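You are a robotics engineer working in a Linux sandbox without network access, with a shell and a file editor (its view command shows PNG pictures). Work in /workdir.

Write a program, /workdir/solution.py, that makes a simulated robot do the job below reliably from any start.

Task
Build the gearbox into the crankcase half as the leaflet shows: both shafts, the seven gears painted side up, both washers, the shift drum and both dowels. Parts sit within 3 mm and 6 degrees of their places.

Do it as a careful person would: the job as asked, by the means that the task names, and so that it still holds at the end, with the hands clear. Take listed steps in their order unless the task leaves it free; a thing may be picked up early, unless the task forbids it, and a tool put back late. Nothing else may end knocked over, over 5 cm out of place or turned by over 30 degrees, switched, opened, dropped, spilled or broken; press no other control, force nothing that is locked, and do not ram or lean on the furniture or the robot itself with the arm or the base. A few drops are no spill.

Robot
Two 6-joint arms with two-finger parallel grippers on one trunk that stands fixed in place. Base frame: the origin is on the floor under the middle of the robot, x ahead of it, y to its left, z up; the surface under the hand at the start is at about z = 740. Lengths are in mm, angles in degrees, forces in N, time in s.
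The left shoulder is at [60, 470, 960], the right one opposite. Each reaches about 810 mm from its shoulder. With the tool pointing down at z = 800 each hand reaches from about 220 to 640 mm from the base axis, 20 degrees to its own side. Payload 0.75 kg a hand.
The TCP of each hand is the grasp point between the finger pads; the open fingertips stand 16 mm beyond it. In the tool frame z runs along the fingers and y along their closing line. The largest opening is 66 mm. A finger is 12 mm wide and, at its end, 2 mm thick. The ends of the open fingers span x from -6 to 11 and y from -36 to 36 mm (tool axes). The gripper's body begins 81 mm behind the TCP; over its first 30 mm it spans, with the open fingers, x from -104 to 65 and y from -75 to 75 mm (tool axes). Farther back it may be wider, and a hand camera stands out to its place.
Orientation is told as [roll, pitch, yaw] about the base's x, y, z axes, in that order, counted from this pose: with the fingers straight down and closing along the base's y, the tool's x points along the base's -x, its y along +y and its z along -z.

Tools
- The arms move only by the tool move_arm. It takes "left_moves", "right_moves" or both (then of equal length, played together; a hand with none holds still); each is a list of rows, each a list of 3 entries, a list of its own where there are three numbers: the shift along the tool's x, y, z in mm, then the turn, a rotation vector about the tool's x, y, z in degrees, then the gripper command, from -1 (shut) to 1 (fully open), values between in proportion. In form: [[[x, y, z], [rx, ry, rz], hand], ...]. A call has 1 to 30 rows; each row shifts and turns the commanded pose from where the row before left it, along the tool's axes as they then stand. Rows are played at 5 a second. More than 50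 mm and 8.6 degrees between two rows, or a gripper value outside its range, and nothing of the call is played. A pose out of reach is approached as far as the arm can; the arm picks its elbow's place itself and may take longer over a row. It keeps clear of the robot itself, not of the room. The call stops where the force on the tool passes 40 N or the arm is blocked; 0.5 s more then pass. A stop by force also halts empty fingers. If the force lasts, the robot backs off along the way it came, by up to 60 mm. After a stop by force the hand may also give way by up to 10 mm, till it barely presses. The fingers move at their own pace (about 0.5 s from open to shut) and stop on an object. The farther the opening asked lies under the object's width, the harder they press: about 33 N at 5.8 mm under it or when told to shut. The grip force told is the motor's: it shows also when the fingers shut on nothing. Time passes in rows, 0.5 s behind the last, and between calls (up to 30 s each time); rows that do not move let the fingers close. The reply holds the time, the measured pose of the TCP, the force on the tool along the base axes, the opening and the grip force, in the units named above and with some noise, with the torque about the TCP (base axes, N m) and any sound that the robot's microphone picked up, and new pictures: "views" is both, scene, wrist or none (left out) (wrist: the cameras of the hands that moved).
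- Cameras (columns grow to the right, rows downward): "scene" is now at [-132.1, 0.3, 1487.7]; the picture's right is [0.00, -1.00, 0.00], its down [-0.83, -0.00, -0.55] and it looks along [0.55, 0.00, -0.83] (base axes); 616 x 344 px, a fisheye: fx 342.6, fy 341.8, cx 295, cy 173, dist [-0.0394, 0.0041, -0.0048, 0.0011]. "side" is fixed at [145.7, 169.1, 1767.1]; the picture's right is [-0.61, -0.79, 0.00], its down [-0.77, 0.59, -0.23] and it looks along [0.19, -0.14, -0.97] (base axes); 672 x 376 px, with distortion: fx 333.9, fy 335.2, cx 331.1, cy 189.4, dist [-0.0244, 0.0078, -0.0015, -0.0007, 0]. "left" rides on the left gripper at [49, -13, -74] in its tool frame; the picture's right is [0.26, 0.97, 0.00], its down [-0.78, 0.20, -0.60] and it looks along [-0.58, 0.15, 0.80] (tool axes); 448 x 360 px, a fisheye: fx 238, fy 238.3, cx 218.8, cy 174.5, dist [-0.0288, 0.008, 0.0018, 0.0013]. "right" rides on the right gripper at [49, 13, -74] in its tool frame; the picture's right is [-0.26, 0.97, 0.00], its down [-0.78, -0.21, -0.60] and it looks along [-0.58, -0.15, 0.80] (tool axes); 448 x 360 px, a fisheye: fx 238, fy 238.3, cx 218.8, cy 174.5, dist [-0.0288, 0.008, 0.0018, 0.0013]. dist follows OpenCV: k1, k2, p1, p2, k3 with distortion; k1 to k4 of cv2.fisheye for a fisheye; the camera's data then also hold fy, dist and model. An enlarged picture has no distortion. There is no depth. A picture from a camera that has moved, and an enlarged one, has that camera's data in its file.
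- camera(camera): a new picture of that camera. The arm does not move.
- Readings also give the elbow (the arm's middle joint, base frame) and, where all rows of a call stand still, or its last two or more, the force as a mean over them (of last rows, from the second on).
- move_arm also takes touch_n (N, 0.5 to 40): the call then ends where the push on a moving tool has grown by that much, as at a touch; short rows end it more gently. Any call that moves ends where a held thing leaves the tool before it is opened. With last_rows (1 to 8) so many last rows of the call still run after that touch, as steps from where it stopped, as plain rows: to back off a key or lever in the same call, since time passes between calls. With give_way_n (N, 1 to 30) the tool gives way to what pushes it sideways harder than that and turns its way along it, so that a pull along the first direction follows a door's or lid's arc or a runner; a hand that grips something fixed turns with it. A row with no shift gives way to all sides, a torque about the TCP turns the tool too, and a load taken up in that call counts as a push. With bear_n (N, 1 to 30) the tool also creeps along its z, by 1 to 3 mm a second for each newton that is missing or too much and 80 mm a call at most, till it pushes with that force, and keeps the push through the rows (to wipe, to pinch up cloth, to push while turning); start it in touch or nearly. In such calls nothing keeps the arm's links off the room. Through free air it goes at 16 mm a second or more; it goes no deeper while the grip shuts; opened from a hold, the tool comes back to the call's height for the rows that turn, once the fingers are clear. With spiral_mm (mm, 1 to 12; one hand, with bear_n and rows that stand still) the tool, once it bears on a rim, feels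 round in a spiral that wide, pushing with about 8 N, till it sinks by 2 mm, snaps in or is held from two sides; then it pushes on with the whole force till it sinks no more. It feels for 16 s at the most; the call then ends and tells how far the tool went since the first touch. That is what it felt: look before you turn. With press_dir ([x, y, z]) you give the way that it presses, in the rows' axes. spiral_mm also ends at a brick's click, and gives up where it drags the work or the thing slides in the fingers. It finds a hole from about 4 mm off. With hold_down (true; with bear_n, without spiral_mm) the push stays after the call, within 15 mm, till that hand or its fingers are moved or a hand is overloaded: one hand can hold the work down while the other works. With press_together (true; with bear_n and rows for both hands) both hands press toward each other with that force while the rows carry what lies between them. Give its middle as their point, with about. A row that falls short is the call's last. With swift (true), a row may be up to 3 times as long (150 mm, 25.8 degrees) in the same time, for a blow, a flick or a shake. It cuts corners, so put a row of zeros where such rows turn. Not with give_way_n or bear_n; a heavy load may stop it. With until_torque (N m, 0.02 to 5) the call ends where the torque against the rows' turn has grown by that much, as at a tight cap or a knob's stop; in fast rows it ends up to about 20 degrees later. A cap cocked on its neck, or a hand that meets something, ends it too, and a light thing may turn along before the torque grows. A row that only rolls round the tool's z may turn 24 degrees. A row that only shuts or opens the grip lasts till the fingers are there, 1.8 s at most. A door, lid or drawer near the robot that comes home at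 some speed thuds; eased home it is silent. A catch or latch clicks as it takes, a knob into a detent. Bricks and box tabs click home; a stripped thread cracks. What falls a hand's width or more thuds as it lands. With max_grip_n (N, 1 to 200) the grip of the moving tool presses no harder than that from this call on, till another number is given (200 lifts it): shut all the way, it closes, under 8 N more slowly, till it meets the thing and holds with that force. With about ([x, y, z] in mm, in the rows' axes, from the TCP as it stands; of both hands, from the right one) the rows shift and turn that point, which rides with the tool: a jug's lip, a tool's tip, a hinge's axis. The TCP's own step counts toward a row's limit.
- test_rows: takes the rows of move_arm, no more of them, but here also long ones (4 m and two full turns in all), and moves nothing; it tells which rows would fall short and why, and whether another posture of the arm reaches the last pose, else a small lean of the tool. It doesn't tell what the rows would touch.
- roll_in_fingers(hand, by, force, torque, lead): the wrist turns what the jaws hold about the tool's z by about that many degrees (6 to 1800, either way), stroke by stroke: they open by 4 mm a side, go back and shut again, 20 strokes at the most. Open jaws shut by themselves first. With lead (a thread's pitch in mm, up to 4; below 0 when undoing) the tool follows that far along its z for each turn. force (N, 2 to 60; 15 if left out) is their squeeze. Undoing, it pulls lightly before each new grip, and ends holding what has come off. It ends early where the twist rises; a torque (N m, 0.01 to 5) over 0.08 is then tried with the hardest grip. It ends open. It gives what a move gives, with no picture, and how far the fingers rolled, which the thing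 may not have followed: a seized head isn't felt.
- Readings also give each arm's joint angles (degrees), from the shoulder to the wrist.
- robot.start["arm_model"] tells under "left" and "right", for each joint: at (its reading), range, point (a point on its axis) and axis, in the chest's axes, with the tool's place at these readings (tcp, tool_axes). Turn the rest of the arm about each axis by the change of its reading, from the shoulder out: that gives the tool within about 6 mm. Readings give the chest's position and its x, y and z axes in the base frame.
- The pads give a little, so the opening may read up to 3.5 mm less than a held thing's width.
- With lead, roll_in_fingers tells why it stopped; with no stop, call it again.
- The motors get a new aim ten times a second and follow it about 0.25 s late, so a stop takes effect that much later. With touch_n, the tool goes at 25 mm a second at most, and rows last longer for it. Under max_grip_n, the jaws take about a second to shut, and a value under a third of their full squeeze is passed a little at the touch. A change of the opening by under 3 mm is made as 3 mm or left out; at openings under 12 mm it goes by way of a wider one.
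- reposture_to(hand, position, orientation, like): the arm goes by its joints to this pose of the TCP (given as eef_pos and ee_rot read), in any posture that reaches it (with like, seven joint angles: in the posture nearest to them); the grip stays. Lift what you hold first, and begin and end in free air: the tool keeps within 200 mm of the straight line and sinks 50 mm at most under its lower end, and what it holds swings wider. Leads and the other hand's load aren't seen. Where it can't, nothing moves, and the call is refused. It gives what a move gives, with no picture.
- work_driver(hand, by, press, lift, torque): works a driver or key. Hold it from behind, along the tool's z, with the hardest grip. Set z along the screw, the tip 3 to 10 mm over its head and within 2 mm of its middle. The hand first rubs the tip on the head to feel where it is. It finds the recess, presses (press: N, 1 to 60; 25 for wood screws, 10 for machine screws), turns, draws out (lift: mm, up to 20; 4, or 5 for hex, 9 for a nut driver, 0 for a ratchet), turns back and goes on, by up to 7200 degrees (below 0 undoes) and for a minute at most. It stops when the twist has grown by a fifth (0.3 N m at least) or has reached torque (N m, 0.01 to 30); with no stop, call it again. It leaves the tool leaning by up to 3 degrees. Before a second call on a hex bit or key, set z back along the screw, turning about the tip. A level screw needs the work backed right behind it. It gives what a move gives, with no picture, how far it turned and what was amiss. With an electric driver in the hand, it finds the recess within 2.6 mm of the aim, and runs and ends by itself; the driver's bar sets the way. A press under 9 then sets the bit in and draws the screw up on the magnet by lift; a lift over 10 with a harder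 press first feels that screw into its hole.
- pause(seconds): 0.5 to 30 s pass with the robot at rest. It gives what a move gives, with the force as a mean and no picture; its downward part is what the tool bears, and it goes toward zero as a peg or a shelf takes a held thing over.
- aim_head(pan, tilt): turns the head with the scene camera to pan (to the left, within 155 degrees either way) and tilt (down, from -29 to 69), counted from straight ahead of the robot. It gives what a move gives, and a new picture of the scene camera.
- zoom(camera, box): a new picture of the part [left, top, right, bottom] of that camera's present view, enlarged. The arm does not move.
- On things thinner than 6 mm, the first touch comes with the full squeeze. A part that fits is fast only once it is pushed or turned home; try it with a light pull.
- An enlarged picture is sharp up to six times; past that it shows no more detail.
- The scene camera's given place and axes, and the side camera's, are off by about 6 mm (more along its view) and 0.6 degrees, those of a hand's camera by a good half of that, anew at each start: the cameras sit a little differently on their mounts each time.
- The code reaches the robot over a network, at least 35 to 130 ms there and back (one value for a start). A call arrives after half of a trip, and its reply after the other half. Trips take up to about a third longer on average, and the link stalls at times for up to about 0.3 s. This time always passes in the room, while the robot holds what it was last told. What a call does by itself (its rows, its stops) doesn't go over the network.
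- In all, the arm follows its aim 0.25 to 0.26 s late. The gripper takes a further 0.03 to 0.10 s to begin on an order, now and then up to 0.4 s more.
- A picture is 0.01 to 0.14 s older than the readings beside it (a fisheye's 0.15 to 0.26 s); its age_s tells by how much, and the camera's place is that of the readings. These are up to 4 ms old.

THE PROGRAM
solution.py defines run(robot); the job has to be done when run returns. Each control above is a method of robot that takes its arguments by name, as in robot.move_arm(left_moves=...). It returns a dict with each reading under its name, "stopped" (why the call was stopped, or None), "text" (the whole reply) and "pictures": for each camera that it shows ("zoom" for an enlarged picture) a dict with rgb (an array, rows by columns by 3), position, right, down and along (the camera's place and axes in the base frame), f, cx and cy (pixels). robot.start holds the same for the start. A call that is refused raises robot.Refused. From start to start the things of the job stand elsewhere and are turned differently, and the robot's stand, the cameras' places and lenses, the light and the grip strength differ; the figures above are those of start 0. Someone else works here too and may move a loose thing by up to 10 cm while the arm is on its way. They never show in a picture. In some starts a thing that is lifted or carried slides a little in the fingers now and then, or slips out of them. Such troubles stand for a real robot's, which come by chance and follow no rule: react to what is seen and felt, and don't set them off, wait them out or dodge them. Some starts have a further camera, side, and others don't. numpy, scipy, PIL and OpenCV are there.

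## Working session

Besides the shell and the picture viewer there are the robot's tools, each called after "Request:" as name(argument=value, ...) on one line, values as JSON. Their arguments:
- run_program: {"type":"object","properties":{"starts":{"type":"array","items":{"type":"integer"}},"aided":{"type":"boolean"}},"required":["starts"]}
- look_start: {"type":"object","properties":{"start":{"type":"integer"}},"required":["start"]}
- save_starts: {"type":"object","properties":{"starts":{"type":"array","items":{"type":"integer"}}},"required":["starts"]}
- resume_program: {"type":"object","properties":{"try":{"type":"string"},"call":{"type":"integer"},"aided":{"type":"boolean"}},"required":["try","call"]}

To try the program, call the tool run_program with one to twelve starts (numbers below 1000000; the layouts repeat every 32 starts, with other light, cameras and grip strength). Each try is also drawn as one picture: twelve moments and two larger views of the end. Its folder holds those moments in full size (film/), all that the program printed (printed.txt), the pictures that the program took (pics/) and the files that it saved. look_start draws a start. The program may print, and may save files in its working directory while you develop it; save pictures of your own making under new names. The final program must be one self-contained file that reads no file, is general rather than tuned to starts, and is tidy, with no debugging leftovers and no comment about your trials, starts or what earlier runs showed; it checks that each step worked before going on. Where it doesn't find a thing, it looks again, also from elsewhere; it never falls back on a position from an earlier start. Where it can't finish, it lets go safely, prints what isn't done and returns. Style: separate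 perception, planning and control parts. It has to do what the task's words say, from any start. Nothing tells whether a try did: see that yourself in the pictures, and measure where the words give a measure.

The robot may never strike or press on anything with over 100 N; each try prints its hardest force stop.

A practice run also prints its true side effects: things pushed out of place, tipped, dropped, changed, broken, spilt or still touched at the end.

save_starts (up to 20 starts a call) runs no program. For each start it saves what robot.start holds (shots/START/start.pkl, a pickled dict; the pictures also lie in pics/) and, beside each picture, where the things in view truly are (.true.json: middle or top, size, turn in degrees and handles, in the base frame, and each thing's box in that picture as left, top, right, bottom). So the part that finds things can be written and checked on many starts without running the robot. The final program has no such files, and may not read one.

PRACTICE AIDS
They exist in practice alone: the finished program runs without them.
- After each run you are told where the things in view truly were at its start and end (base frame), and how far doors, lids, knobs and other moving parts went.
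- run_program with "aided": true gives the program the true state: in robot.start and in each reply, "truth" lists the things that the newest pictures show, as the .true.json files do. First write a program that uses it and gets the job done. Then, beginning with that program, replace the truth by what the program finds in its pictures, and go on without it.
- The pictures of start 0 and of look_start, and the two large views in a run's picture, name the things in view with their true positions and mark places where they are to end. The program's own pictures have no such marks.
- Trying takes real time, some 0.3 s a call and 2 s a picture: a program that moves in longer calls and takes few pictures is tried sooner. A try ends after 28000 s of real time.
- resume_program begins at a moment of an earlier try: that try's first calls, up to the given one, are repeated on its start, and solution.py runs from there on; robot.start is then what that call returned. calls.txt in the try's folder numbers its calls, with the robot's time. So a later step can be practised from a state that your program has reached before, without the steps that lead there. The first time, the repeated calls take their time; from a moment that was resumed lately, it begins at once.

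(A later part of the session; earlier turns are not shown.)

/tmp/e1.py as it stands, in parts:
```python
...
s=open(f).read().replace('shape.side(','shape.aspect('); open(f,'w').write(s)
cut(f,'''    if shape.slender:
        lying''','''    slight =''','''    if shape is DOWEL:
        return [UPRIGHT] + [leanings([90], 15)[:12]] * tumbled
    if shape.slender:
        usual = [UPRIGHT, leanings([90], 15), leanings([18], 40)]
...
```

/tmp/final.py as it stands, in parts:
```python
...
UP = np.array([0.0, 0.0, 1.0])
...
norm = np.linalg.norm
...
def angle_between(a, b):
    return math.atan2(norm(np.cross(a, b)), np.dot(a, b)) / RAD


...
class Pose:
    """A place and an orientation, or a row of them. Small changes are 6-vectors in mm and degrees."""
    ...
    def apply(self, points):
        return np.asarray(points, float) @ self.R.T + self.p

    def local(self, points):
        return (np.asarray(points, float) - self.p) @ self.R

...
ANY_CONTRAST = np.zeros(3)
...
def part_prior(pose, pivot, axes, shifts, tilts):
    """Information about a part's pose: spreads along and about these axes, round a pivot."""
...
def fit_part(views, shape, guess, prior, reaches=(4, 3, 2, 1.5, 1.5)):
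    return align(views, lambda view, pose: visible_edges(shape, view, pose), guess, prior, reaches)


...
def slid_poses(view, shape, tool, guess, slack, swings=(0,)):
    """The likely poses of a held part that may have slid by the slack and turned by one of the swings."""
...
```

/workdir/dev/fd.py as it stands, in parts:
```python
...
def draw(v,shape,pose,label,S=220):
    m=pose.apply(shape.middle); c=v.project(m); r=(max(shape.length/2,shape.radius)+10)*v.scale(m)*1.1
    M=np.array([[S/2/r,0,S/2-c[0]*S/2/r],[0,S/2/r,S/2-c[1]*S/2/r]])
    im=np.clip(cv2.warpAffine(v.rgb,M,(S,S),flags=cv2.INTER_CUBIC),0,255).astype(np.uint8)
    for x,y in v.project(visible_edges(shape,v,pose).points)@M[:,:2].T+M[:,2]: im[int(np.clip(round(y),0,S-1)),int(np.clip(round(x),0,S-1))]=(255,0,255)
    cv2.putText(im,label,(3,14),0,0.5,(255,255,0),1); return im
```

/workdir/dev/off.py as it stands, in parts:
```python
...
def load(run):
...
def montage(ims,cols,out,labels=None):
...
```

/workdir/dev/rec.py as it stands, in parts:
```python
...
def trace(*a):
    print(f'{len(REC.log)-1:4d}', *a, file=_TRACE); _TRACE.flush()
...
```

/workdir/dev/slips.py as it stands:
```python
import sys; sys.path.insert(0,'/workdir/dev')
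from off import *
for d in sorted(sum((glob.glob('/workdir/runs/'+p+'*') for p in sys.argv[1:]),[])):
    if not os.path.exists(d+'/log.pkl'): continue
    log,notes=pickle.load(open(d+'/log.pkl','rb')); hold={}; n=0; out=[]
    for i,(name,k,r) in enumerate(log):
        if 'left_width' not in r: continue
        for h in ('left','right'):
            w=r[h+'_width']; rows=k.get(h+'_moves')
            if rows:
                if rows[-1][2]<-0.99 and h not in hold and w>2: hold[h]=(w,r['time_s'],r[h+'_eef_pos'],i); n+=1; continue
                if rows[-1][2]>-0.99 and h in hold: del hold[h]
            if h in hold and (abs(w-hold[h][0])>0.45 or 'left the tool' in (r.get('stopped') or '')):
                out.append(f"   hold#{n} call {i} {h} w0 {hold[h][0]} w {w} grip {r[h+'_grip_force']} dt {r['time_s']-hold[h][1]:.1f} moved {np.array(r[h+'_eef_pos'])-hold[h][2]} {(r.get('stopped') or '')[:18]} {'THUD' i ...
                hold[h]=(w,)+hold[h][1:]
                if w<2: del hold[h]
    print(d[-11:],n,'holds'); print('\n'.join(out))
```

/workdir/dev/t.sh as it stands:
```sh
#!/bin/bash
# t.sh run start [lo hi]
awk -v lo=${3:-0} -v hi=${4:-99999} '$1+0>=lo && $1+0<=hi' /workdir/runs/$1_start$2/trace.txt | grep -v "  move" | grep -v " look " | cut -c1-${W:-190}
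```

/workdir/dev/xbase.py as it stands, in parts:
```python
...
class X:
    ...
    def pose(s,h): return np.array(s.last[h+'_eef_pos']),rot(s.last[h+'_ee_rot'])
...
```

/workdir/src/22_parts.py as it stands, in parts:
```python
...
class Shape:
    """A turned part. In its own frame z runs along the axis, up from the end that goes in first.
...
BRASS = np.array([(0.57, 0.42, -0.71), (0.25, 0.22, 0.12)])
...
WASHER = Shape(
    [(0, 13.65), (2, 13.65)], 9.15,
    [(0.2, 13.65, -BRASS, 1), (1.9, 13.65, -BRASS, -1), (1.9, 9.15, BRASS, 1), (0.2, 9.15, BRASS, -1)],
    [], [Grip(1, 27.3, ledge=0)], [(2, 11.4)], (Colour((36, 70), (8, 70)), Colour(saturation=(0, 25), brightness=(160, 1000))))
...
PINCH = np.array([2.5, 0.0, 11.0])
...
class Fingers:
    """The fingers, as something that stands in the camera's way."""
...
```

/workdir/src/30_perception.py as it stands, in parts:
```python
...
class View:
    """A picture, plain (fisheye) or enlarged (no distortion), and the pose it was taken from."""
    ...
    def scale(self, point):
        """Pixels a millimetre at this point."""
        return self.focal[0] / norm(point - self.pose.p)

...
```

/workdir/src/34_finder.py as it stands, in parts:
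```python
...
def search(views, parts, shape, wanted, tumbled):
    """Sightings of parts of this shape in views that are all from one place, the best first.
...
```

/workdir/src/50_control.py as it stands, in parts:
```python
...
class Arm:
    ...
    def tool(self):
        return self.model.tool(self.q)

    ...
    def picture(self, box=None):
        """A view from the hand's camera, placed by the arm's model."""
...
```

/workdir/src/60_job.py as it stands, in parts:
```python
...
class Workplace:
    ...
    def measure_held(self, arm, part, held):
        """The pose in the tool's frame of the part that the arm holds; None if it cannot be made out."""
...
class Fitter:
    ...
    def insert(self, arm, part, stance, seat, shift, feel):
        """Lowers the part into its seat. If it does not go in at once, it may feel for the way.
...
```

```bash
cd /workdir; grep -l " down 14.6" runs/02*/trace.txt; grep -h -B8 -A6 " down 14.6" runs/02*/trace.txt | cut -c1-190; echo; W=170 dev/t.sh 026 85 375 400; awk '$1+0>=474 && $1+0<=486' runs/026_start84/trace.txt | cut -c1-200
```

```text
runs/025_start71/trace.txt
 495     move 1 [ -2.25 -39.06 887.1 ] miss [-0.33 -0.77 -1.09] F [1.2 1.8 4.5] lead [-0.08 -0.16 -0.32 -0.15  0.09 -0.16] w 26.2
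 496     move 1 [ -1.63 -39.7  883.91] miss [-0.83  0.34  0.2 ] F [-2.3 -4.3  2.1] lead [-0.03 -0.13 -0.52  0.08  0.19 -0.13] w 26.2
 497     move 1 [ -1.43 -39.71 883.51] miss [-0.4  -0.27 -2.31] F [0.9 1.6 5.3] lead [-0.07 -0.01 -0.26 -0.09 -0.15 -0.14] w 26.2
 498     move 1 [ -1.3  -39.63 883.2 ] miss [-0.3  -0.32 -2.  ] F [0.5 2.  5.9] lead [-0.08  0.25 -0.61 -0.03  0.27 -0.13] w 26.2
 499     move 1 [ -0.9  -39.75 881.11] miss [-0.55 -0.1   0.07] F [ -7.8 -11.8   5.1] lead [-0.05  0.11 -0.21 -0.1  -0.12 -0.06] w 26.2
 499 entered 0 [-2.59  0.17  4.07] [ -7.8 -11.8   5.1]
 500     move 1 [  0.38 -39.22 879.67] miss [ -3.23  -0.47 -10.52] F [1.2 1.8 9. ] lead [ 0.21 -0.02  0.56 -0.08 -0.75  0.04] w 25.9
 501     move 1 [  0.19 -38.9  876.73] miss [-3.18 -0.76 -8.04] F [ 5.1  6.3 14.8] lead [ 0.28  0.23  0.56  0.3  -0.01  0.42] w 25.9
 501 down 14.6 [ -3.95  -0.91 -14.62] [ 5.1  6.3 14.8]
 502     move 1 [  0.41 -39.12 877.02] miss [-0.22  0.23 -0.29] F [0.5 2.  2.2] lead [-0.09 -1.64 -0.52  0.11  0.07 -0.31] w 25.9
 504     move 3 [ -0.83 -41.08 897.91] miss [0.42 1.36 3.88] F [-1.  -0.8 -6.1] lead [-0.06 -3.01 -0.86  0.08  0.06 -0.19] w 33.1
 506 look right 310 323 [-0.26 -0.24 -0.42  0.08 -0.03  0.  ]
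 507 seated countershaft's washer 58 58 0.68 [ 0.11 -0.54  0.73] [-0.    0.01  1.  ]
 507 plan shift drum right 0.2 0.6 lean 14 14 57 0.0 
 509     move 7 [-167.8  -121.35  880.38] miss [-0.04 -0.58  0.82] F [ 7.2 11.4 -2.8] lead [ 0.06 -2.52 -0.16  0.19  0.46  0.34] w 66.0

 375 entered 0 [2.78 1.94 8.44] [-16.1 -14.3  -3.6]
 382 down 8.9 [-0.15 -1.66 -8.93] [-2.  -0.2 12.1]
 388 seated orange gear 61 66 0.41 [-0.5   0.21  0.15] [-0.01 -0.    1.  ]
 388 plan purple gear right 0.2 0.5 lean 14 14 8 0.0 
 391 measure purple gear 74 84 105 128 0.78 [-142.41   52.23  739.87] [ 0. -0.  1.] moved [ 0.73  0.32 -0.23]
 395 at part -0.3 [0.36 0.28 0.28] [-4.2 -5.7  3.2]
 396 gripped 39.7 [0.23 0.09 0.39] [-4.7 -7.4  3.1]
 400 held purple gear 86 127 shift [-1.73  0.03 -0.24] turn [-0.04 -2.84  0.01] w 39.7
 400 replanned 1.0 [-0.25 -0.36 -0.96 -2.79  0.7  -0.  ]
 474     move 1 [ -0.9    3.51 910.62] miss [-0.05  0.72  2.33] F [ 10.7 -10.8  -0.9] lead [ 0.24 -3.02  0.22  0.04 -0.35 -0.11] w 26.3
 475     move 1 [ -0.97   4.41 907.8 ] miss [ 0.44 -0.59 -0.17] F [-10.4   9.3  -1.7] lead [-0.01 -0.42 -0.26 -0.05 -0.28 -0.09] w 26.3
 476     move 1 [  0.04   3.62 904.51] miss [-0.54  0.18  0.29] F [ 4.8 -5.7  2.7] lead [ 0.16 -0.57 -0.43  0.01 -0.07  0.04] w 26.3
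 476 over mouth [-0.46  0.08 -5.25]
 477     move 1 [ -0.24   4.02 899.27] miss [-0.4   0.32 -4.7 ] F [-6.2  6.6  2.7] lead [ 0.11  0.19 -0.86 -0.02  0.38 -0.01] w 26.3
 478     move 1 [ -0.13   3.62 898.5 ] miss [-0.46  0.78 -4.19] F [ 7.  -7.3  9.8] lead [ 0.12  0.33 -0.71 -0.11  0.38  0.08] w 26.3
 479     move 1 [ -0.11   3.72 895.1 ] miss [-0.33  0.22 -0.81] F [ 5.7 -5.2  7.1] lead [ 0.12  0.4  -1.02 -0.05  0.6   0.1 ] w 25.9
 479 entered 0 [-0.75  0.44  4.17] [ 5.7 -5.2  7.1]
 480     move 1 [ -0.5    1.92 890.42] miss [ 0.21  1.93 -7.29] F [ 7.  -7.   9.9] lead [ 0.02 -0.24  0.71 -0.08 -0.75 -0.24] w 14.0
 481     move 1 [ -1.17   0.81 886.77] miss [ 0.41  2.71 -5.24] F [ 10.2 -11.7  14.6] lead [-0.15  0.16  0.31 -0.38  0.01 -0.19] w 14.4
 482     move 1 [ -1.64   1.61 886.5 ] miss [ 0.68  2.02 -8.66] F [  9.6 -10.8   5.6] lead [-0.17 -1.65  0.8  -0.31 -0.57 -0.15] w 14.4
 483     move 1 [ -1.8    1.5  883.07] miss [ 0.68  2.24 -8.53] F [  9.5 -12.2  19.3] lead [-0.24  1.35  0.14 -0.36  0.34 -0.01] w 14.4
 483 down 18.9 [  0.81   2.96 -18.89] [  9.5 -12.2  19.3]
 484     move 1 [ -2.18   1.9  882.7 ] miss [ 0.38 -0.39  0.37] F [ 14.5 -14.2   4.4] lead [ 0.14 -1.24 -1.18 -0.12  0.56  0.13] w 14.4
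 486     move 4 [ -3.53   2.57 909.77] miss [ 1.46 -1.18  9.8 ] F [-10.6  10.6  -4.2] lead [ 0.1  -0.54 -2.32 -0.13  1.2   0.04] w 33.1
```

```bash
cd /workdir; cat > dev/falls.py <<'EOF'
import glob,re,sys
import numpy as np
def vec(s): return np.array([float(x) for x in s.replace('[',' ').replace(']',' ').split()[:3]])
for d in sorted(sum((glob.glob('/workdir/runs/'+p+'_*') for p in sys.argv[1:]),[])):
    try: L=open(d+'/trace.txt').read().split('\n')
    except Exception: continue
    for i,l in enumerate(L):
        if 'TROUBLE holding it left the fingers' in l:
            plan=[x for x in L[:i] if ' plan ' in x][-1]; name=re.search(r'plan (.*?) (left|right) -?\d',plan); name=name.group(1) if name else plan
            meas=[x for x in L[:i] if ' measure ' in x][-1]; src=vec(meas[meas.index('['):])
            mv=[x for x in L[:i] if '  move ' in x][-1]; at=vec(mv[mv.index('['):])
            gi=max(k for k in range(i) if ' gripped ' in L[k]); stage=[x.split()[1] for x in L[gi+1:i] if re.match(r' *\d+ (held|over|entered|down)',x)]
            nxt=[x for x in L[i+2:] if ' measure ' in x or 'found seated' in x or 'nowhere' in x or 'no way' in x][:1]
            n=nxt[0] if nxt else ''
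            to=vec(n[n.index('['):]) if '[' in n else n[5:60]
            ax=vec(n[n.index('] [')+2:]) if '] [' in n else ''
            print(d[-11:],name[:12].ljust(12),'from',src.round(),'at',at.round(),stage[-1:], '->',to.round() if not isinstance(to,str) else to, ax if isinstance(ax,str) else ax[2])
EOF
python3 dev/falls.py 016 017 020 023 024 025 026
```

```text
/016_start0 yellow gear  from [222. 220. 740.] at [219. 222. 892.] [] -> [221. 222. 740.] 1.0
/016_start0 yellow gear  from [221. 222. 740.] at [217. 223. 864.] [] -> [217. 222. 740.] 1.0
/016_start0 green gear   from [  5. 165. 740.] at [  3. 167. 868.] [] -> [  3. 166. 739.] 1.0
016_start18 purple gear  from [-114.   -7.  740.] at [-120.   -6.  878.] [] -> [-131.  -25.  740.] 1.0
016_start24 blue gear    from [-117.  254.  739.] at [-102.  233.  924.] [] -> TROUBLE blue gear it is nowhere to be seen 
017_start33 main shaft's from [-171. -267.  740.] at [ -0.   0. 910.] ['held'] -> TROUBLE main shaft's washer it is nowhere to be seen 
017_start38 blue gear    from [-98. 233. 740.] at [  7.   3. 922.] [] -> [ 15.  42. 785.] 1.0
017_start38 purple gear  from [-130.  -95.  740.] at [-130.  -95.  826.] [] -> [-132.  -97.  739.] 1.0
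020_start42 blue gear    from [-162.   35.  740.] at [-43.  -2. 911.] [] -> TROUBLE blue gear it is nowhere to be seen 
023_start68 blue gear    from [-129.   96.  740.] at [-118.   91.  829.] [] -> [-130.   91.  740.] 1.0
24_start108 countershaft from [ -81. -304.  740.] at [  5. -69. 901.] [] -> [-145. -164.  740.] 1.0
24_start108 main shaft's from [ 11. -79. 782.] at [  6. -31. 920.] [] -> TROUBLE main shaft's washer it is nowhere to be seen 
25_start140 orange gear  from [-186.  166.  739.] at [-187.  169.  818.] [] -> [-185.  168.  739.] 1.0
25_start140 purple gear  from [-152.  -33.  740.] at [-37. -22. 919.] [] -> [-59. -22. 794.] 0.69
25_start140 main shaft's from [-145. -164.  740.] at [-137.  -67.  829.] [] -> [-149.  -89.  740.] 1.0
025_start69 green gear   from [ 29. 205. 740.] at [ 39.  39. 897.] [] -> [ 27.  46. 785.] 0.97
025_start69 purple gear  from [-157.  -56.  739.] at [-148.  -56.  831.] [] -> [-155.  -53.  740.] 1.0
025_start78 yellow gear  from [-119.  167.  739.] at [-120.  167.  818.] [] -> [-119.  166.  739.] 1.0
026_start86 white gear   from [-196.  -61.  741.] at [-175.  -46.  833.] [] -> TROUBLE white gear it is nowhere to be seen 
026_start91 countershaft from [-150. -227.  747.] at [-11. -51. 901.] [] -> TROUBLE countershaft's washer there is no way to take i 
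026_start97 blue gear    from [-156.  257.  740.] at [-155.  259.  819.] [] -> [-153.  260.  740.] 1.0
```

```bash
cd /workdir; cat dev/base.py; cat dev/mk.sh; cat dev/h13.py | head -60; cat dev/f9.py | head -70; python3 dev/slips.py 025 026 | grep -v "left the\|stopped in" | awk '/hold#/{d=$6-$8; if (d>1.2||d<-1.2) print}' | cut -c1-150 | head -40
```

```text
def show(part, view, pose, **k):
    k = {a: (b.p, b.R) if isinstance(b, Pose) else b for a, b in k.items()}
    REC.note('fit', part.name, view.pose.p, view.pose.R, pose.p, pose.R, k, view.project(visible_edges(part.shape, view, pose).points))
def true_poses(job, truth):
    T = {t['name']: np.array(t['centre']) for t in truth}
    O = T['main shaft'] * [1,1,0] + [-85.0, 188.8, 0]
    left = list(truth)
    for part in job.parts:
        key = {'gear': part.name.replace(' gear', ' marked gear'), 'washer': 'thrust washer', 'dowel': 'case dowel'}.get(part.name.split()[-1], part.name)
        c = [t for t in left if t['name'] == key]
        if not c: trace('no truth', part.name); continue
        t = max(c, key=lambda t: t['centre'][1]); left.remove(t)
        part.pose = Pose([*(np.array(t['centre']) - O)[:2], t['foot_top_z'][0]])
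    return O
_follow = Arm.follow
def follow(s, postures, *a, **k):
    try: _follow(s, postures, *a, **k)
    finally: trace('    move', len(postures), s.tool.p, 'miss', s.model.tool(postures[-1]).p - s.tool.p, 'F', s.force, 'lead', s.command - s.q, 'w', s.width)
Arm.follow = follow
#!/bin/bash
cd /workdir; cat src/*.py dev/rec.py "$@" > solution.py; python3 -m py_compile solution.py && python3 -m pyflakes solution.py 2>/dev/null | head
exec(open('/workdir/dev/fd.py').read())
def redo(run,i,slide=0):
    log,notes=load(run); n=[n for n in notes if n[0]==i and n[1]=='fit'][0]; k=n[7]; cam=Pose(n[3],n[4]); tool=Pose(*k['tool']); guess=Pose(*k['guess']).raised(slide)
    shape=[p for p in gearbox() if p.name==n[2]][0].shape; bl=[Fingers(tool,k['width'])]
    view=View(picture(log,i-1),cam,k['balance'],bl); close=View(picture(log,i),cam,k['balance'],bl); t0=time.time()
    sunk = [guess.raised(-depth) for depth in ((0, 16, 32) if shape.length > 50 else (0,))]
    starts = [start for pose in sunk for start in slid_poses(view, shape, tool, pose, 9, range(-36, 37, 12))]
    r = measure_held(view, shape, tool, guess, starts); rough=r.pose
    starts = [start for pose in (guess, rough) for start in slid_poses(close, shape, tool, pose, 2.5)]
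    fit = f1 = measure_held(close, shape, tool, guess, starts)
    if fit.share < 0.7:
        slid = [guess.shifted(tool.R @ shift) for shift in grid([-5, 0, 5], [0], [-5, 0, 5])]
        slid += [guess.raised(-depth) for depth in range(10, 41, 5) if shape.length > 50]
        starts = [start for pose in slid for start in slid_poses(close, shape, tool, pose, 2.5, range(-24, 25, 12))]
        fit = measure_held(close, shape, tool, guess, [fit.pose, *starts])
    print(run,i,n[2],'rough',r.matched,r.expected,rough.p-guess.p,'first',f1.matched,f1.expected,f1.pose.p-guess.p,'final',fit.matched,fit.expected,fit.pose.p-guess.p,'old',n[5]-guess.p,round(time.time()-t0))
    return [draw(close,shape,fit.pose,str(i),450),draw(view,shape,rough,'plain',450)]
if __name__=='__main__':
    ims=sum((redo(*[a.split(':')[0]]+[int(x) for x in a.split(':')[1:]]) for a in sys.argv[1:]),[]); montage(ims,4,'h13.png')
exec(open('/workdir/dev/fd.py').read())
from multiprocessing import Pool
def one(d):
    D=data(d); parts=gearbox(); bench=D['bench']; out=[]
    low=lambda places: bench.height(places,-2)<RACK_Z+2
    views=D['tiles']
    for v in views: v.blockers=v.blockers+parts
    for shape in (COUNTERSHAFT, MAIN_SHAFT, *GEARS.values(), DRUM, WASHER, DOWEL):
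        ps=[p for p in parts if p.shape is shape]; p=ps[0]
        key={'gear':p.name.replace(' gear',' marked gear'),'washer':'thrust washer','dowel':'case dowel'}.get(p.name.split()[-1],p.name)
        T=[t['b'] for t in D['truth'] if t['name']==key]
        S=search(views,parts,shape,low,False)
        good=[s for s in S if min([norm(t-s.pose.apply(shape.middle)) for t in T],default=0)<7]; bad=[s for s in S if s not in good]
        for p,s in zip(ps,good): p.pose=s.pose
        out.append(f"{key.split()[-1 if 'gear' not in key else 0][:3]} "+','.join(f'{s.merit*100:.0f}' for s in good)+(f'/{bad[0].merit*100:.0f}' if bad and bad[0].merit>0.25 else ''))
    return f"{d[-7:]} "+' '.join(out)
with Pool(2) as P:
    for l in P.imap(one,RUNS): print(l,flush=True)
   hold#2 call 98 right w0 15.8 w 17.3 grip 0.4 dt 4.3 moved [ 0.9  0.8 16.6]  
   hold#13 call 480 left w0 26.3 w 14.0 grip 23.2 dt 28.2 moved [  99.8 -240.8  133.9]  
```

```bash
cd /workdir; ls runs/026_start86/film; cat runs/026_start86/calls.txt | sed -n 376,384p | cut -c1-200; python3 - <<'EOF'
import sys; sys.path.insert(0,'/workdir/dev')
from off import *
log,notes=load('026_start86')
for i in range(379,384): print(i,[l for l in log[i][2]['text'].split('\n') if not l.startswith(('left','right','chest','head'))])
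print(np.array(log[379][1]['right_moves'],dtype=object)[:12])
EOF
```

```text
00_0s.png
01_55s.png
02_106s.png
03_141s.png
04_202s.png
05_250s.png
06_354s.png
07_448s.png
08_635s.png
09_799s.png
10_1068s.png
11_1131s.png
376 586.0 s move_arm
377 586.8 s move_arm
378 588.0 s move_arm
379 591.2 s move_arm
380 592.3 s pause
381 593.1 s reposture_to
382 594.4 s move_arm
383 595.8 s move_arm
384 597.2 s move_arm
379 ['time_s: 591.2', 'heard: thud', 'stopped in row 10 (right hand): the held thing left the tool; the commanded pose is now the measured one']
380 ['time_s: 592.3']
381 ['time_s: 593.1']
382 ['time_s: 594.4']
383 ['time_s: 595.8']
[[list([-7.881383409674498, -2.5498625753346005, -11.032404328930284]) list([0.8664849551039171, -1.2713919507185711, -0.3425436181230264]) -1.0]
 [list([-3.8587119191292203, -0.6492311045165593, -11.638259307366184]) list([0.05246906262488295, 0.017657839667170466, 0.03646626744773028]) -1.0]
 [list([-3.3254654428710495, -0.5956220913957395, -11.734579610124115]) list([0.11449072623283345, 0.09452047849080848, 0.06169547818914429]) -1.0]
 [list([-4.617700365873475, -0.9385053997741579, -11.586578054783672]) list([0.03097472041647447, -0.06928868194934577, 0.004557863911712364]) -1.0]
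 [list([-4.157228053870739, -0.8404641585356671, -11.73773023772776]) list([0.08244239099703436, -0.005213172947324619, 0.025719895181158706]) -1.0]
 [list([-3.688873981270831, -0.7566099443395728, -11.882437419451776]) list([0.1359861233218701, 0.05551216918812251, 0.05074383735538295]) -1.0]
 [list([-3.21341271909327, -0.6871844780923198, -12.020100329464867]) list([0.19134932997401488, 0.11270596450919759, 0.07957889704418518]) -1.0]
 [list([7.543274873197674, 2.1411294851896514, 11.35699177587901]) list([-1.189798300916812, 1.1509504638044628, 0.4469947873323682]) -1.0]
 [list([-8.967542178927502, -11.052041610772847, 2.8316747548184367]) list([-0.3325544325978554, -0.5449631280288771, -0.018342571023646354]) -1.0]
 [list([-8.530238148593583, -10.952880343131426, 2.879673110404042]) list([-0.3337339915466128, -0.5646936735535099, -0.047325149129523146]) -1.0]
 [list([-8.078677406781395, -10.841331773742809, 2.915345733457343]) list([-0.3340816648470143, -0.5836201992473953, -0.07707303813483006]) -1.0]
 [list([-6.827818789528436, -10.93362259920741, 2.223484672360314]) list([-0.21639571556344034, -0.36046742377953966, -0.07104520241027656]) -1.0]]
```

```bash
cd /workdir; cat dev/fd.py; cat > dev/w1.py <<'EOF'
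exec(open('/workdir/dev/fd.py').read())
from multiprocessing import Pool
def washer(c):
    c=np.array(c,float) if c is not None else None
    a,b=(-c,c) if c is not None else (ANY_CONTRAST,ANY_CONTRAST)
    return Shape([(0, 13.65), (2, 13.65)], 9.15,[(0.2, 13.65, a, 1), (1.9, 13.65, a, -1), (1.9, 9.15, b, 1), (0.2, 9.15, b, -1)],[], WASHER.grips, [(2, 11.4)], WASHER.colours)
V={'old':washer(BRASS),'chroma':washer([(0.5,0.3,-0.8),(0.25,0.22,0.12)]),'chroma2':washer([(0.46,0.31,-0.83),(0.36,0.3,0.05)]),'any':washer(None)}
def one(d):
    out=[]
    try: log,notes=load(d)
    except Exception: return out
    for n in notes:
        if n[1]=='fit' and 'washer' in n[2] and 'tool' in n[7]:
            k=n[7]; cam=Pose(n[3],n[4]); tool=Pose(*k['tool']); guess=Pose(*k['guess'])
            if picture(log,n[0])['file'] is None: continue
            close=View(picture(log,n[0]),cam,k['balance'],[Fingers(tool,k['width'])]); row=[]
            for name,shape in V.items():
                starts=slid_poses(close,shape,tool,guess,2.5)
                fit=measure_held(close,shape,tool,guess,starts); row.append((fit.share,*(tool.local(fit.pose.p)-tool.local(guess.p)),angle_between(fit.pose.axis,guess.axis)))
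            out.append((d[-11:],n[0],np.array(row)))
    return out
if __name__=='__main__':
    with Pool(2) as P: R=sum(P.map(one,sorted(glob.glob('/workdir/runs/02[03456]_*'))),[])
    A=np.array([r[2] for r in R]); print(len(R))
    for j,name in enumerate(V): print(name,'share pct',np.percentile(A[:,j,0],[0,5,20,50,80]).round(2),'shift from old',np.percentile(norm(A[:,j,1:4]-A[:,0,1:4],axis=1),[50,80,95,100]).round(2))
    for r in R:
        if r[2][:,0].min()<0.55: print(r[0],r[1],r[2][:,0].round(2),r[2][:,1].round(1),r[2][:,3].round(1))
EOF
OMP_NUM_THREADS=1 python3 dev/w1.py
```

```text
"""finder data"""
import sys; sys.path.insert(0,'/workdir/dev')
from off import *
import time
exec(source())
def trace(*a): pass
def data(d):
    log,notes=load(d)
    sc=[n for n in notes if n[1]=='scene'][0]
    cam=Pose(sc[2],sc[3]); base=Pose(sc[4],sc[5])@Pose(-shoulder('left'))
    bench=Relief.of_surroundings(base,None).with_crankcase()
    truth=[n for n in notes if n[1]=='truth'][0][2]
    T={t['name']:np.array(t['centre']) for t in truth}; O=T['main shaft']*[1,1,0]+[-85,188.8,0]
    for t in truth: t['b']=np.array(t['centre'])-O
    i=[k for k,l in enumerate(log) if l[0]=='aim_head'][0]
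    B=white_balance(View(picture(log,i),cam)); scene=View(picture(log,i),cam,B,[bench])
    HB={}
    for n in notes:
        if n[1]=='view' and log[n[0]][1]['camera'] not in HB:
            b=white_balance(View(picture(log,n[0]),Pose(n[3],n[4]),1,[Fingers(Pose(n[5],n[6]),n[7])]))
            if (b!=1).any(): HB[log[n[0]][1]['camera']]=b
    tiles=[View(picture(log,n[0]),cam,B,[bench]) for n in notes if n[1]=='tile']
    hands=[View(picture(log,n[0]),Pose(n[3],n[4]),HB.get(log[n[0]][1]['camera'],1),[Fingers(Pose(n[5],n[6]),n[7]),bench]) for n in notes if n[1]=='view']
    drums=[View(picture(log,n[0]),Pose(n[3],n[4]),HB.get(log[n[0]][1]['camera'],1),[Fingers(Pose(n[5],n[6]),n[7]),bench]) for n in notes if n[1]=='drum']
    return dict(bench=bench,truth=truth,scene=scene,tiles=tiles,hands=hands,drums=drums,base=base)
RUNS=sorted(glob.glob('/workdir/runs/015_*'),key=lambda d:int(d.split('start')[1]))
NAMES={**{c+' marked gear':GEARS[c] for c in GEARS},'thrust washer':WASHER,'case dowel':DOWEL,'shift drum':DRUM}

def draw(v,shape,pose,label,S=220):
    m=pose.apply(shape.middle); c=v.project(m); r=(max(shape.length/2,shape.radius)+10)*v.scale(m)*1.1
    M=np.array([[S/2/r,0,S/2-c[0]*S/2/r],[0,S/2/r,S/2-c[1]*S/2/r]])
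    im=np.clip(cv2.warpAffine(v.rgb,M,(S,S),flags=cv2.INTER_CUBIC),0,255).astype(np.uint8)
    for x,y in v.project(visible_edges(shape,v,pose).points)@M[:,:2].T+M[:,2]: im[int(np.clip(round(y),0,S-1)),int(np.clip(round(x),0,S-1))]=(255,0,255)
    cv2.putText(im,label,(3,14),0,0.5,(255,255,0),1); return im
86
old share pct [0.2  0.22 0.37 0.48 0.52] shift from old [0. 0. 0. 0.]
chroma share pct [0.34 0.38 0.46 0.49 0.52] shift from old [0.33 0.88 1.46 5.36]
chroma2 share pct [0.36 0.44 0.48 0.51 0.54] shift from old [0.52 1.07 2.12 2.96]
any share pct [0.33 0.5  0.53 0.56 0.6 ] shift from old [0.71 1.42 1.88 3.47]
020_start37 394 [0.56 0.55 0.57 0.54] [-0.5 -0.6 -0.5 -1.1] [-0.6 -0.4 -0.5  0.3]
020_start37 467 [0.37 0.53 0.55 0.56] [-2.6 -3.3 -3.4 -3.5] [-1.1 -0.   0.2  0.4]
020_start44 405 [0.45 0.47 0.48 0.57] [-1.  -1.2 -0.7 -0.4] [ 0.3  0.5 -0.2 -0.4]
020_start44 438 [0.53 0.51 0.51 0.53] [-2.1 -2.  -1.9 -1.2] [ 1.   0.7  0.6 -0.6]
020_start44 469 [0.33 0.47 0.53 0.57] [0.8 0.2 0.2 0.4] [0.1 0.6 0.7 0.3]
020_start53 523 [0.47 0.51 0.5  0.61] [1.1 1.3 1.3 1.7] [-1.9 -1.9 -1.9 -2.5]
020_start53 573 [0.28 0.34 0.36 0.33] [-0.7 -0.7 -0.6 -0.3] [0.9 1.1 0.9 0.3]
020_start61 465 [0.49 0.47 0.49 0.57] [0.2 0.2 0.7 1. ] [ 0.8  0.8 -0.1 -0.4]
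020_start63 391 [0.56 0.49 0.54 0.55] [3.1 3.1 3.  2.9] [-1.  -1.  -0.9 -0.7]
020_start63 420 [0.53 0.52 0.54 0.57] [-0.1 -0.   0.   0.1] [1.3 1.2 1.1 1. ]
020_start63 448 [0.37 0.53 0.54 0.58] [-2.1 -2.1 -2.2 -2.3] [0.1 0.1 0.3 0.4]
023_start68 526 [0.52 0.51 0.54 0.62] [0.2 0.2 0.1 0.2] [1.5 1.6 1.6 1.4]
023_start68 560 [0.56 0.56 0.58 0.52] [-0.9 -0.9 -0.8 -0.8] [0.2 0.3 0.2 0.2]
023_start70 402 [0.47 0.53 0.49 0.58] [-1.  -0.8 -0.7 -1.6] [-1.1 -1.2 -1.3  0.4]
023_start70 499 [0.37 0.53 0.49 0.57] [-0.5 -0.5 -0.6 -0.2] [-0.4 -0.5 -0.2 -0.8]
023_start74 509 [0.51 0.47 0.48 0.56] [-0.3 -0.5  0.4 -0. ] [1.3 1.6 0.1 0.6]
023_start74 542 [0.47 0.49 0.53 0.54] [-0.5 -0.1 -0.2 -0.3] [1.5 1.  1.3 1.4]
023_start76 387 [0.51 0.52 0.51 0.53] [-0.6 -0.5 -0.6 -0.4] [-0.3 -0.4 -0.3 -0.3]
023_start76 447 [0.35 0.49 0.47 0.5 ] [2.2 1.6 1.7 1.3] [-1.   0.2  0.   0.4]
023_start82 414 [0.42 0.47 0.47 0.55] [1.8 1.4 1.5 1.2] [-0.8 -0.2 -0.2  0.3]
023_start93 409 [0.42 0.48 0.49 0.66] [2.6 2.9 3.  2.2] [-1.3 -1.4 -1.6 -0.5]
023_start93 439 [0.52 0.52 0.49 0.55] [-0.9 -0.9 -0.9 -0.8] [-0.1 -0.2 -0.1 -0.4]
24_start102 393 [0.49 0.49 0.53 0.57] [0.7 0.7 0.7 0. ] [0.3 0.1 0.2 1.2]
24_start102 502 [0.34 0.45 0.47 0.54] [ 0.3  0.2  0.1 -0.6] [-0.7 -0.7 -0.5  0.7]
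24_start108 398 [0.51 0.49 0.55 0.59] [0.8 0.4 0.1 0. ] [-0.3  0.5  0.9  1.1]
24_start114 467 [0.47 0.51 0.53 0.59] [1.6 1.5 1.5 1.4] [0.4 0.6 0.6 0.6]
24_start114 526 [0.46 0.51 0.51 0.61] [0.2 0.4 0.6 0.6] [ 0.7  0.4 -0.1 -0.3]
024_start75 437 [0.49 0.49 0.5  0.59] [-0.5 -0.8 -0.6 -0.4] [-0.3  0.2  0.3 -0.5]
024_start75 471 [0.41 0.47 0.53 0.58] [-0.7 -0.2 -0.8 -0.5] [-2.6 -3.5 -1.9 -2.6]
024_start87 424 [0.52 0.52 0.53 0.65] [-0.5 -0.5 -0.4  0.4] [ 0.6  0.6  0.5 -0.8]
024_start87 498 [0.52 0.53 0.56 0.62] [-0.2  0.1 -0.3 -0.3] [ 0.3 -0.   0.4  0.4]
024_start90 541 [0.51 0.52 0.51 0.6 ] [-1.5 -1.4 -1.3 -1.6] [ 0.2  0.1 -0.   0.4]
024_start90 580 [0.48 0.49 0.49 0.55] [ 0.4 -0.   1.4 -0.1] [ 0.3  1.2 -1.5  1.3]
25_start140 475 [0.36 0.44 0.44 0.54] [ 0.6  0.1  0.4 -0.7] [-1.6 -0.8 -1.2  0.6]
25_start140 514 [0.46 0.51 0.53 0.55] [ 0.3 -0.2 -0.2 -0.3] [-0.3  0.4  0.4  0.6]
025_start64 388 [0.4  0.52 0.48 0.62] [0.7 0.8 1.4 0.9] [ 0.7  0.7 -0.4 -0.4]
025_start64 422 [0.37 0.5  0.51 0.5 ] [3.9 4.4 4.3 3.1] [-5.8 -5.8 -5.7 -4.2]
025_start64 425 [0.47 0.48 0.47 0.56] [ 0.2 -0.3 -0.3 -0.1] [-0.6  0.4  0.4 -0.5]
025_start66 394 [0.37 0.46 0.48 0.51] [1.1 1.6 1.6 0.7] [ 0.8 -0.3 -0.3  1.6]
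025_start66 425 [0.49 0.47 0.48 0.57] [1.8 1.8 2.4 2.7] [ 0.  -0.1 -1.1 -1.5]
025_start67 439 [0.42 0.5  0.51 0.53] [ 0.1 -0.3 -0.4 -0.3] [0.4 0.9 1.  0.7]
025_start67 499 [0.36 0.45 0.47 0.58] [1.5 0.8 0.9 0.8] [-0.1  0.8  0.6 -0.2]
025_start69 481 [0.48 0.5  0.54 0.56] [0.6 0.6 0.5 0.4] [-0.6 -0.6 -0.4 -0. ]
025_start69 512 [0.49 0.47 0.48 0.54] [-1.5 -1.6 -1.7 -2.2] [0.5 0.6 0.8 1.6]
025_start71 448 [0.32 0.46 0.51 0.52] [-3.4 -4.2 -4.2 -4. ] [-0.9  0.3  0.3  0. ]
025_start71 484 [0.53 0.57 0.7  0.7 ] [-2.2 -1.8 -1.8 -2. ] [-0.6 -1.4 -1.3 -1.1]
025_start72 525 [0.48 0.51 0.54 0.56] [-0.8 -0.7 -0.9 -0.9] [-0.5 -0.7 -0.3 -0.1]
025_start72 528 [0.49 0.48 0.51 0.57] [-0.   0.2  0.1 -0.2] [ 0.  -0.4 -0.3  0.5]
025_start72 563 [0.51 0.51 0.52 0.66] [-0.9 -1.2 -1.3 -0.3] [-0.1  0.5  0.6 -1.1]
025_start73 620 [0.39 0.36 0.4  0.47] [ 0.7 -0.1 -0.1  0.3] [-1.7  1.2  1.2 -0.7]
025_start73 662 [0.48 0.48 0.49 0.54] [1.4 0.4 0.4 0.2] [-1.2  0.6  0.6  0.9]
025_start77 405 [0.41 0.52 0.52 0.52] [-1.5 -1.6 -1.6 -1.6] [-0.5 -0.4 -0.4 -0.4]
025_start77 438 [0.54 0.56 0.57 0.65] [1.6 1.8 1.8 1.7] [1.3 0.8 0.9 1.1]
025_start78 456 [0.51 0.49 0.49 0.6 ] [-2.5 -2.9 -2.  -1.5] [ 0.2  0.9 -0.6 -1.4]
025_start78 489 [0.54 0.51 0.52 0.56] [-1.6 -1.6 -1.6 -1.2] [0.5 0.5 0.5 0. ]
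025_start79 437 [0.53 0.52 0.56 0.52] [-0.2 -0.2 -0.1 -0.1] [ 0.  -0.1 -0.1 -0.1]
026_start80 477 [0.49 0.56 0.56 0.56] [1.1 1.1 1.2 1.1] [2.2 2.3 2.1 2.5]
026_start81 465 [0.39 0.46 0.49 0.48] [ 0.2  0.1 -0.8 -1. ] [-0.8 -0.5  1.   1.4]
026_start81 505 [0.51 0.53 0.54 0.56] [-1.4 -1.7 -1.7 -1.7] [-0.1  0.5  0.5  0.5]
026_start83 384 [0.52 0.49 0.48 0.53] [-0.4 -0.2 -0.2 -0.2] [ 0.1 -0.1 -0.  -0.1]
026_start83 419 [0.38 0.45 0.45 0.47] [3.1 2.3 2.1 2.4] [-0.2  1.5  1.8  1.2]
026_start83 422 [0.5  0.46 0.49 0.54] [ 0.1 -0.  -0.7 -0.4] [-0.1  0.2  1.5  0.8]
026_start84 395 [0.24 0.34 0.44 0.55] [-1.4 -1.3 -1.2 -1.7] [-0.2 -0.1 -0.4 -0. ]
026_start84 398 [0.24 0.38 0.45 0.58] [-1.5 -1.1 -1.  -1.8] [-0.2 -0.5 -0.8  0.2]
026_start84 401 [0.22 0.4  0.48 0.61] [-1.4 -1.4 -0.8 -1.6] [ 0.5  0.4 -0.9  0.2]
026_start84 431 [0.22 0.43 0.48 0.58] [-0.5 -0.7 -0.5 -1.3] [-1.2 -0.2 -0.7  0.3]
026_start84 434 [0.22 0.38 0.49 0.51] [-0.7 -0.6 -0.5  0.1] [-0.5 -0.5 -1.  -2. ]
026_start84 437 [0.21 0.37 0.42 0.56] [-0.4 -0.7 -0.4 -0.4] [-0.7  0.2 -0.6 -0.5]
026_start84 467 [0.2  0.34 0.46 0.54] [-0.2 -0.5 -0.5 -0.4] [-0.6  0.1  0.1 -0.3]
026_start84 470 [0.26 0.38 0.46 0.54] [-0.4 -0.4 -0.4 -0.2] [-0.1 -0.2 -0.1 -0.5]
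026_start85 431 [0.45 0.46 0.49 0.52] [-0.1  0.2 -0.  -0.1] [ 0.1 -0.4 -0.1  0.1]
026_start85 466 [0.39 0.47 0.47 0.51] [-0.4 -2.7 -1.1 -1.7] [-3.2  1.6 -1.1  0.1]
026_start88 382 [0.44 0.51 0.52 0.53] [-0.3 -0.6 -0.8 -0.8] [-0.2  0.2  0.7  0.6]
026_start88 413 [0.51 0.48 0.49 0.55] [-2.6 -2.7 -2.8 -2.5] [-0.2  0.1  0.1 -0.6]
026_start89 486 [0.48 0.49 0.52 0.6 ] [3.5 3.3 3.2 3.6] [-0.2  0.   0.2 -0.6]
026_start89 520 [0.48 0.54 0.55 0.62] [-0.6 -0.8 -0.7 -0.8] [0.  0.4 0.3 0.6]
026_start91 407 [0.4  0.52 0.53 0.51] [0.2 0.4 0.3 0.7] [-0.1 -0.4 -0.2 -0.9]
026_start92 376 [0.54 0.54 0.54 0.56] [-3.4 -3.3 -3.3 -3.2] [0.5 0.4 0.3 0.3]
026_start92 406 [0.49 0.48 0.51 0.57] [-0.6 -0.8 -0.2 -1.2] [-0.5 -0.  -0.9 -0.1]
026_start94 417 [0.32 0.43 0.49 0.56] [-0.4 -1.  -1.  -0.4] [-0.3  0.6  0.6 -0.6]
026_start94 449 [0.44 0.46 0.47 0.54] [1.  1.  1.  1.3] [-0.  -0.1 -0.2 -0.7]
026_start97 488 [0.48 0.49 0.45 0.57] [ 0.1 -0.1 -0.2 -0. ] [0.2 0.7 0.8 0.4]
026_start97 517 [0.49 0.51 0.51 0.58] [-0.2 -0.4  0.1  0.2] [1.1 1.4 0.5 0.2]
```

```bash
cd /workdir; cat > dev/w2.py <<'EOF'
exec(open('/workdir/dev/fd.py').read())
ims=[]
for run,i in [('026_start84',395),('026_start85',466),('025_start71',484),('026_start89',520)]:
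    log,notes=load(run); n=[n for n in notes if n[0]==i and n[1]=='fit'][0]; k=n[7]
    v=View(picture(log,i),Pose(n[3],n[4]),k['balance'],[Fingers(Pose(*k['tool']),k['width'])]); pose=Pose(n[5],n[6])
    print(v.scale(pose.p),v.size, 90-angle_between(pose.local(v.pose.p),UP))
    ims.append(draw(v,WASHER,pose,run,1100)[200:900,200:900])
montage(ims,2,'w2.png')
EOF
python3 dev/w2.py
```

```text
11.496183208383778 [448 448] 62.68625363632943
13.191163610090554 [448 448] 65.15548171286264
11.455172073055131 [448 448] 82.67126147718581
12.193802565341242 [448 448] 61.339070867916746
```

View /workdir/view/w2.png

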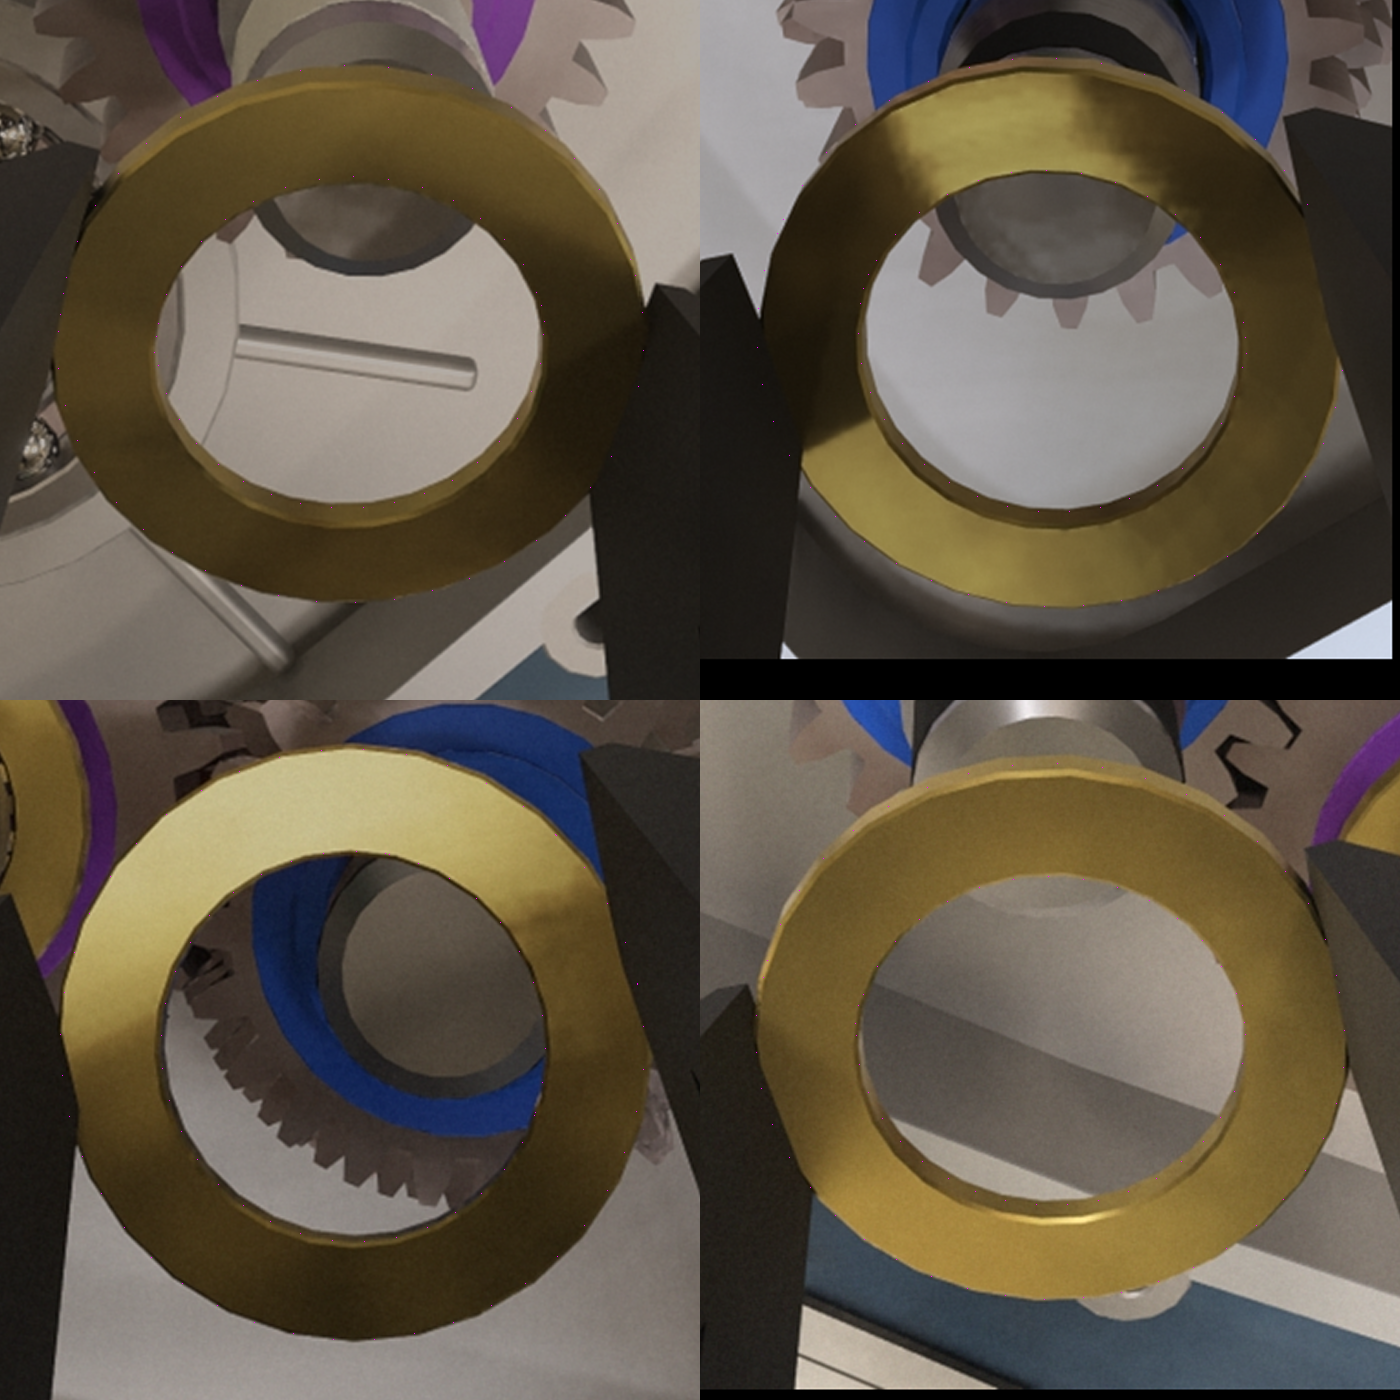

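```bash
cd /workdir; cat > dev/w3.py <<'EOF'
exec(open('/workdir/dev/fd.py').read())
from multiprocessing import Pool
def washer(c,ro,ri,lo,hi):
    c=np.array(c,float) if c is not None else None
    a,b=(-c,c) if c is not None else (ANY_CONTRAST,ANY_CONTRAST)
    return Shape([(0, ro), (2, ro)], ri,[(lo, ro, a, 1), (hi, ro, a, -1), (hi, ri, b, 1), (lo, ri, b, -1)],[], WASHER.grips, [(2, 11.4)], WASHER.colours)
C2=[(0.46,0.31,-0.83),(0.36,0.3,0.05)]
V={(c is not None,ro,ri,lo,hi):washer(c,ro,ri,lo,hi) for c in (None,) for ro,ri,lo,hi in eval(sys.argv[1])}
def one(d):
    out=[]
    try: log,notes=load(d)
    except Exception: return out
    for n in notes:
        if n[1]=='fit' and 'washer' in n[2] and 'tool' in n[7]:
            k=n[7]; cam=Pose(n[3],n[4]); tool=Pose(*k['tool']); pose=Pose(n[5],n[6])
            if picture(log,n[0])['file'] is None: continue
            close=View(picture(log,n[0]),cam,k['balance'],[Fingers(tool,k['width'])]); row=[]
            for name,shape in V.items():
                p=pose
                for _ in range(2):
                    fit=fit_part([close],shape,p,part_prior(p,tool.apply(PINCH),tool.R,(2,2,2),(1,3,1))); p=fit.pose
                row.append((fit.share,*(tool.local(fit.pose.p)-tool.local(Pose(*k['guess']).p))))
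            out.append(np.array(row))
    return out
if __name__=='__main__':
    with Pool(2) as P: A=np.array(sum(P.map(one,sorted(glob.glob('/workdir/runs/02[56]_*'))),[]))
    for j,name in enumerate(V): print(name,'share pct',np.percentile(A[:,j,0],[0,5,20,50,80]).round(2),'median shift',np.median(A[:,j,1:],0).round(2),'spread',(np.percentile(A[:,j,1:],84,0)-np.percentile(A[:,j,1:],16,0))/2)
EOF
OMP_NUM_THREADS=1 python3 dev/w3.py "[(13.65,9.15,.2,1.9)]+[(13.5,ri,lo,2-lo) for ri in (8.6,8.7,8.8,8.9,9.0) for lo in (0.1,0.3,0.5)]"
```

```text
(False, 13.65, 9.15, 0.2, 1.9) share pct [0.45 0.48 0.52 0.55 0.58] median shift [-0.28  0.06 -0.01] spread [1.38 0.3  0.83]
(False, 13.5, 8.6, 0.1, 1.9) share pct [0.33 0.45 0.49 0.54 0.57] median shift [ 0.37  0.15 -1.36] spread [1.29 0.19 0.59]
(False, 13.5, 8.6, 0.3, 1.7) share pct [0.48 0.55 0.6  0.67 0.75] median shift [ 0.76  0.17 -2.25] spread [1.29 0.29 0.63]
(False, 13.5, 8.6, 0.5, 1.5) share pct [0.49 0.49 0.53 0.71 0.78] median shift [ 0.89  0.25 -2.54] spread [1.42 0.34 0.77]
(False, 13.5, 8.7, 0.1, 1.9) share pct [0.47 0.58 0.61 0.65 0.7 ] median shift [ 0.55  0.11 -1.87] spread [1.13 0.23 0.76]
(False, 13.5, 8.7, 0.3, 1.7) share pct [0.53 0.59 0.64 0.79 0.83] median shift [ 0.83  0.24 -2.25] spread [1.22 0.28 0.71]
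(False, 13.5, 8.7, 0.5, 1.5) share pct [0.46 0.47 0.6  0.66 0.69] median shift [ 0.86  0.2  -2.37] spread [1.24 0.3  0.73]
(False, 13.5, 8.8, 0.1, 1.9) share pct [0.47 0.6  0.69 0.79 0.82] median shift [ 0.54  0.14 -1.9 ] spread [1.19 0.22 0.65]
(False, 13.5, 8.8, 0.3, 1.7) share pct [0.5  0.55 0.72 0.79 0.82] median shift [ 0.71  0.17 -2.14] spread [1.09 0.26 0.74]
(False, 13.5, 8.8, 0.5, 1.5) share pct [0.46 0.49 0.53 0.56 0.6 ] median shift [ 0.63  0.11 -1.78] spread [1.2  0.25 0.83]
(False, 13.5, 8.9, 0.1, 1.9) share pct [0.54 0.66 0.75 0.79 0.82] median shift [ 0.52  0.12 -1.67] spread [1.24 0.22 0.69]
(False, 13.5, 8.9, 0.3, 1.7) share pct [0.51 0.52 0.54 0.57 0.62] median shift [ 0.42  0.11 -1.51] spread [1.3  0.17 0.62]
(False, 13.5, 8.9, 0.5, 1.5) share pct [0.47 0.51 0.54 0.57 0.61] median shift [ 0.09  0.1  -1.6 ] spread [1.29 0.16 0.66]
(False, 13.5, 9.0, 0.1, 1.9) share pct [0.53 0.57 0.61 0.66 0.71] median shift [ 0.22  0.14 -1.12] spread [1.35 0.16 0.68]
(False, 13.5, 9.0, 0.3, 1.7) share pct [0.44 0.5  0.53 0.56 0.6 ] median shift [ 0.01  0.09 -1.  ] spread [1.34 0.2  0.66]
(False, 13.5, 9.0, 0.5, 1.5) share pct [0.38 0.53 0.6  0.64 0.67] median shift [-0.05  0.12 -1.4 ] spread [1.29 0.17 0.57]
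```

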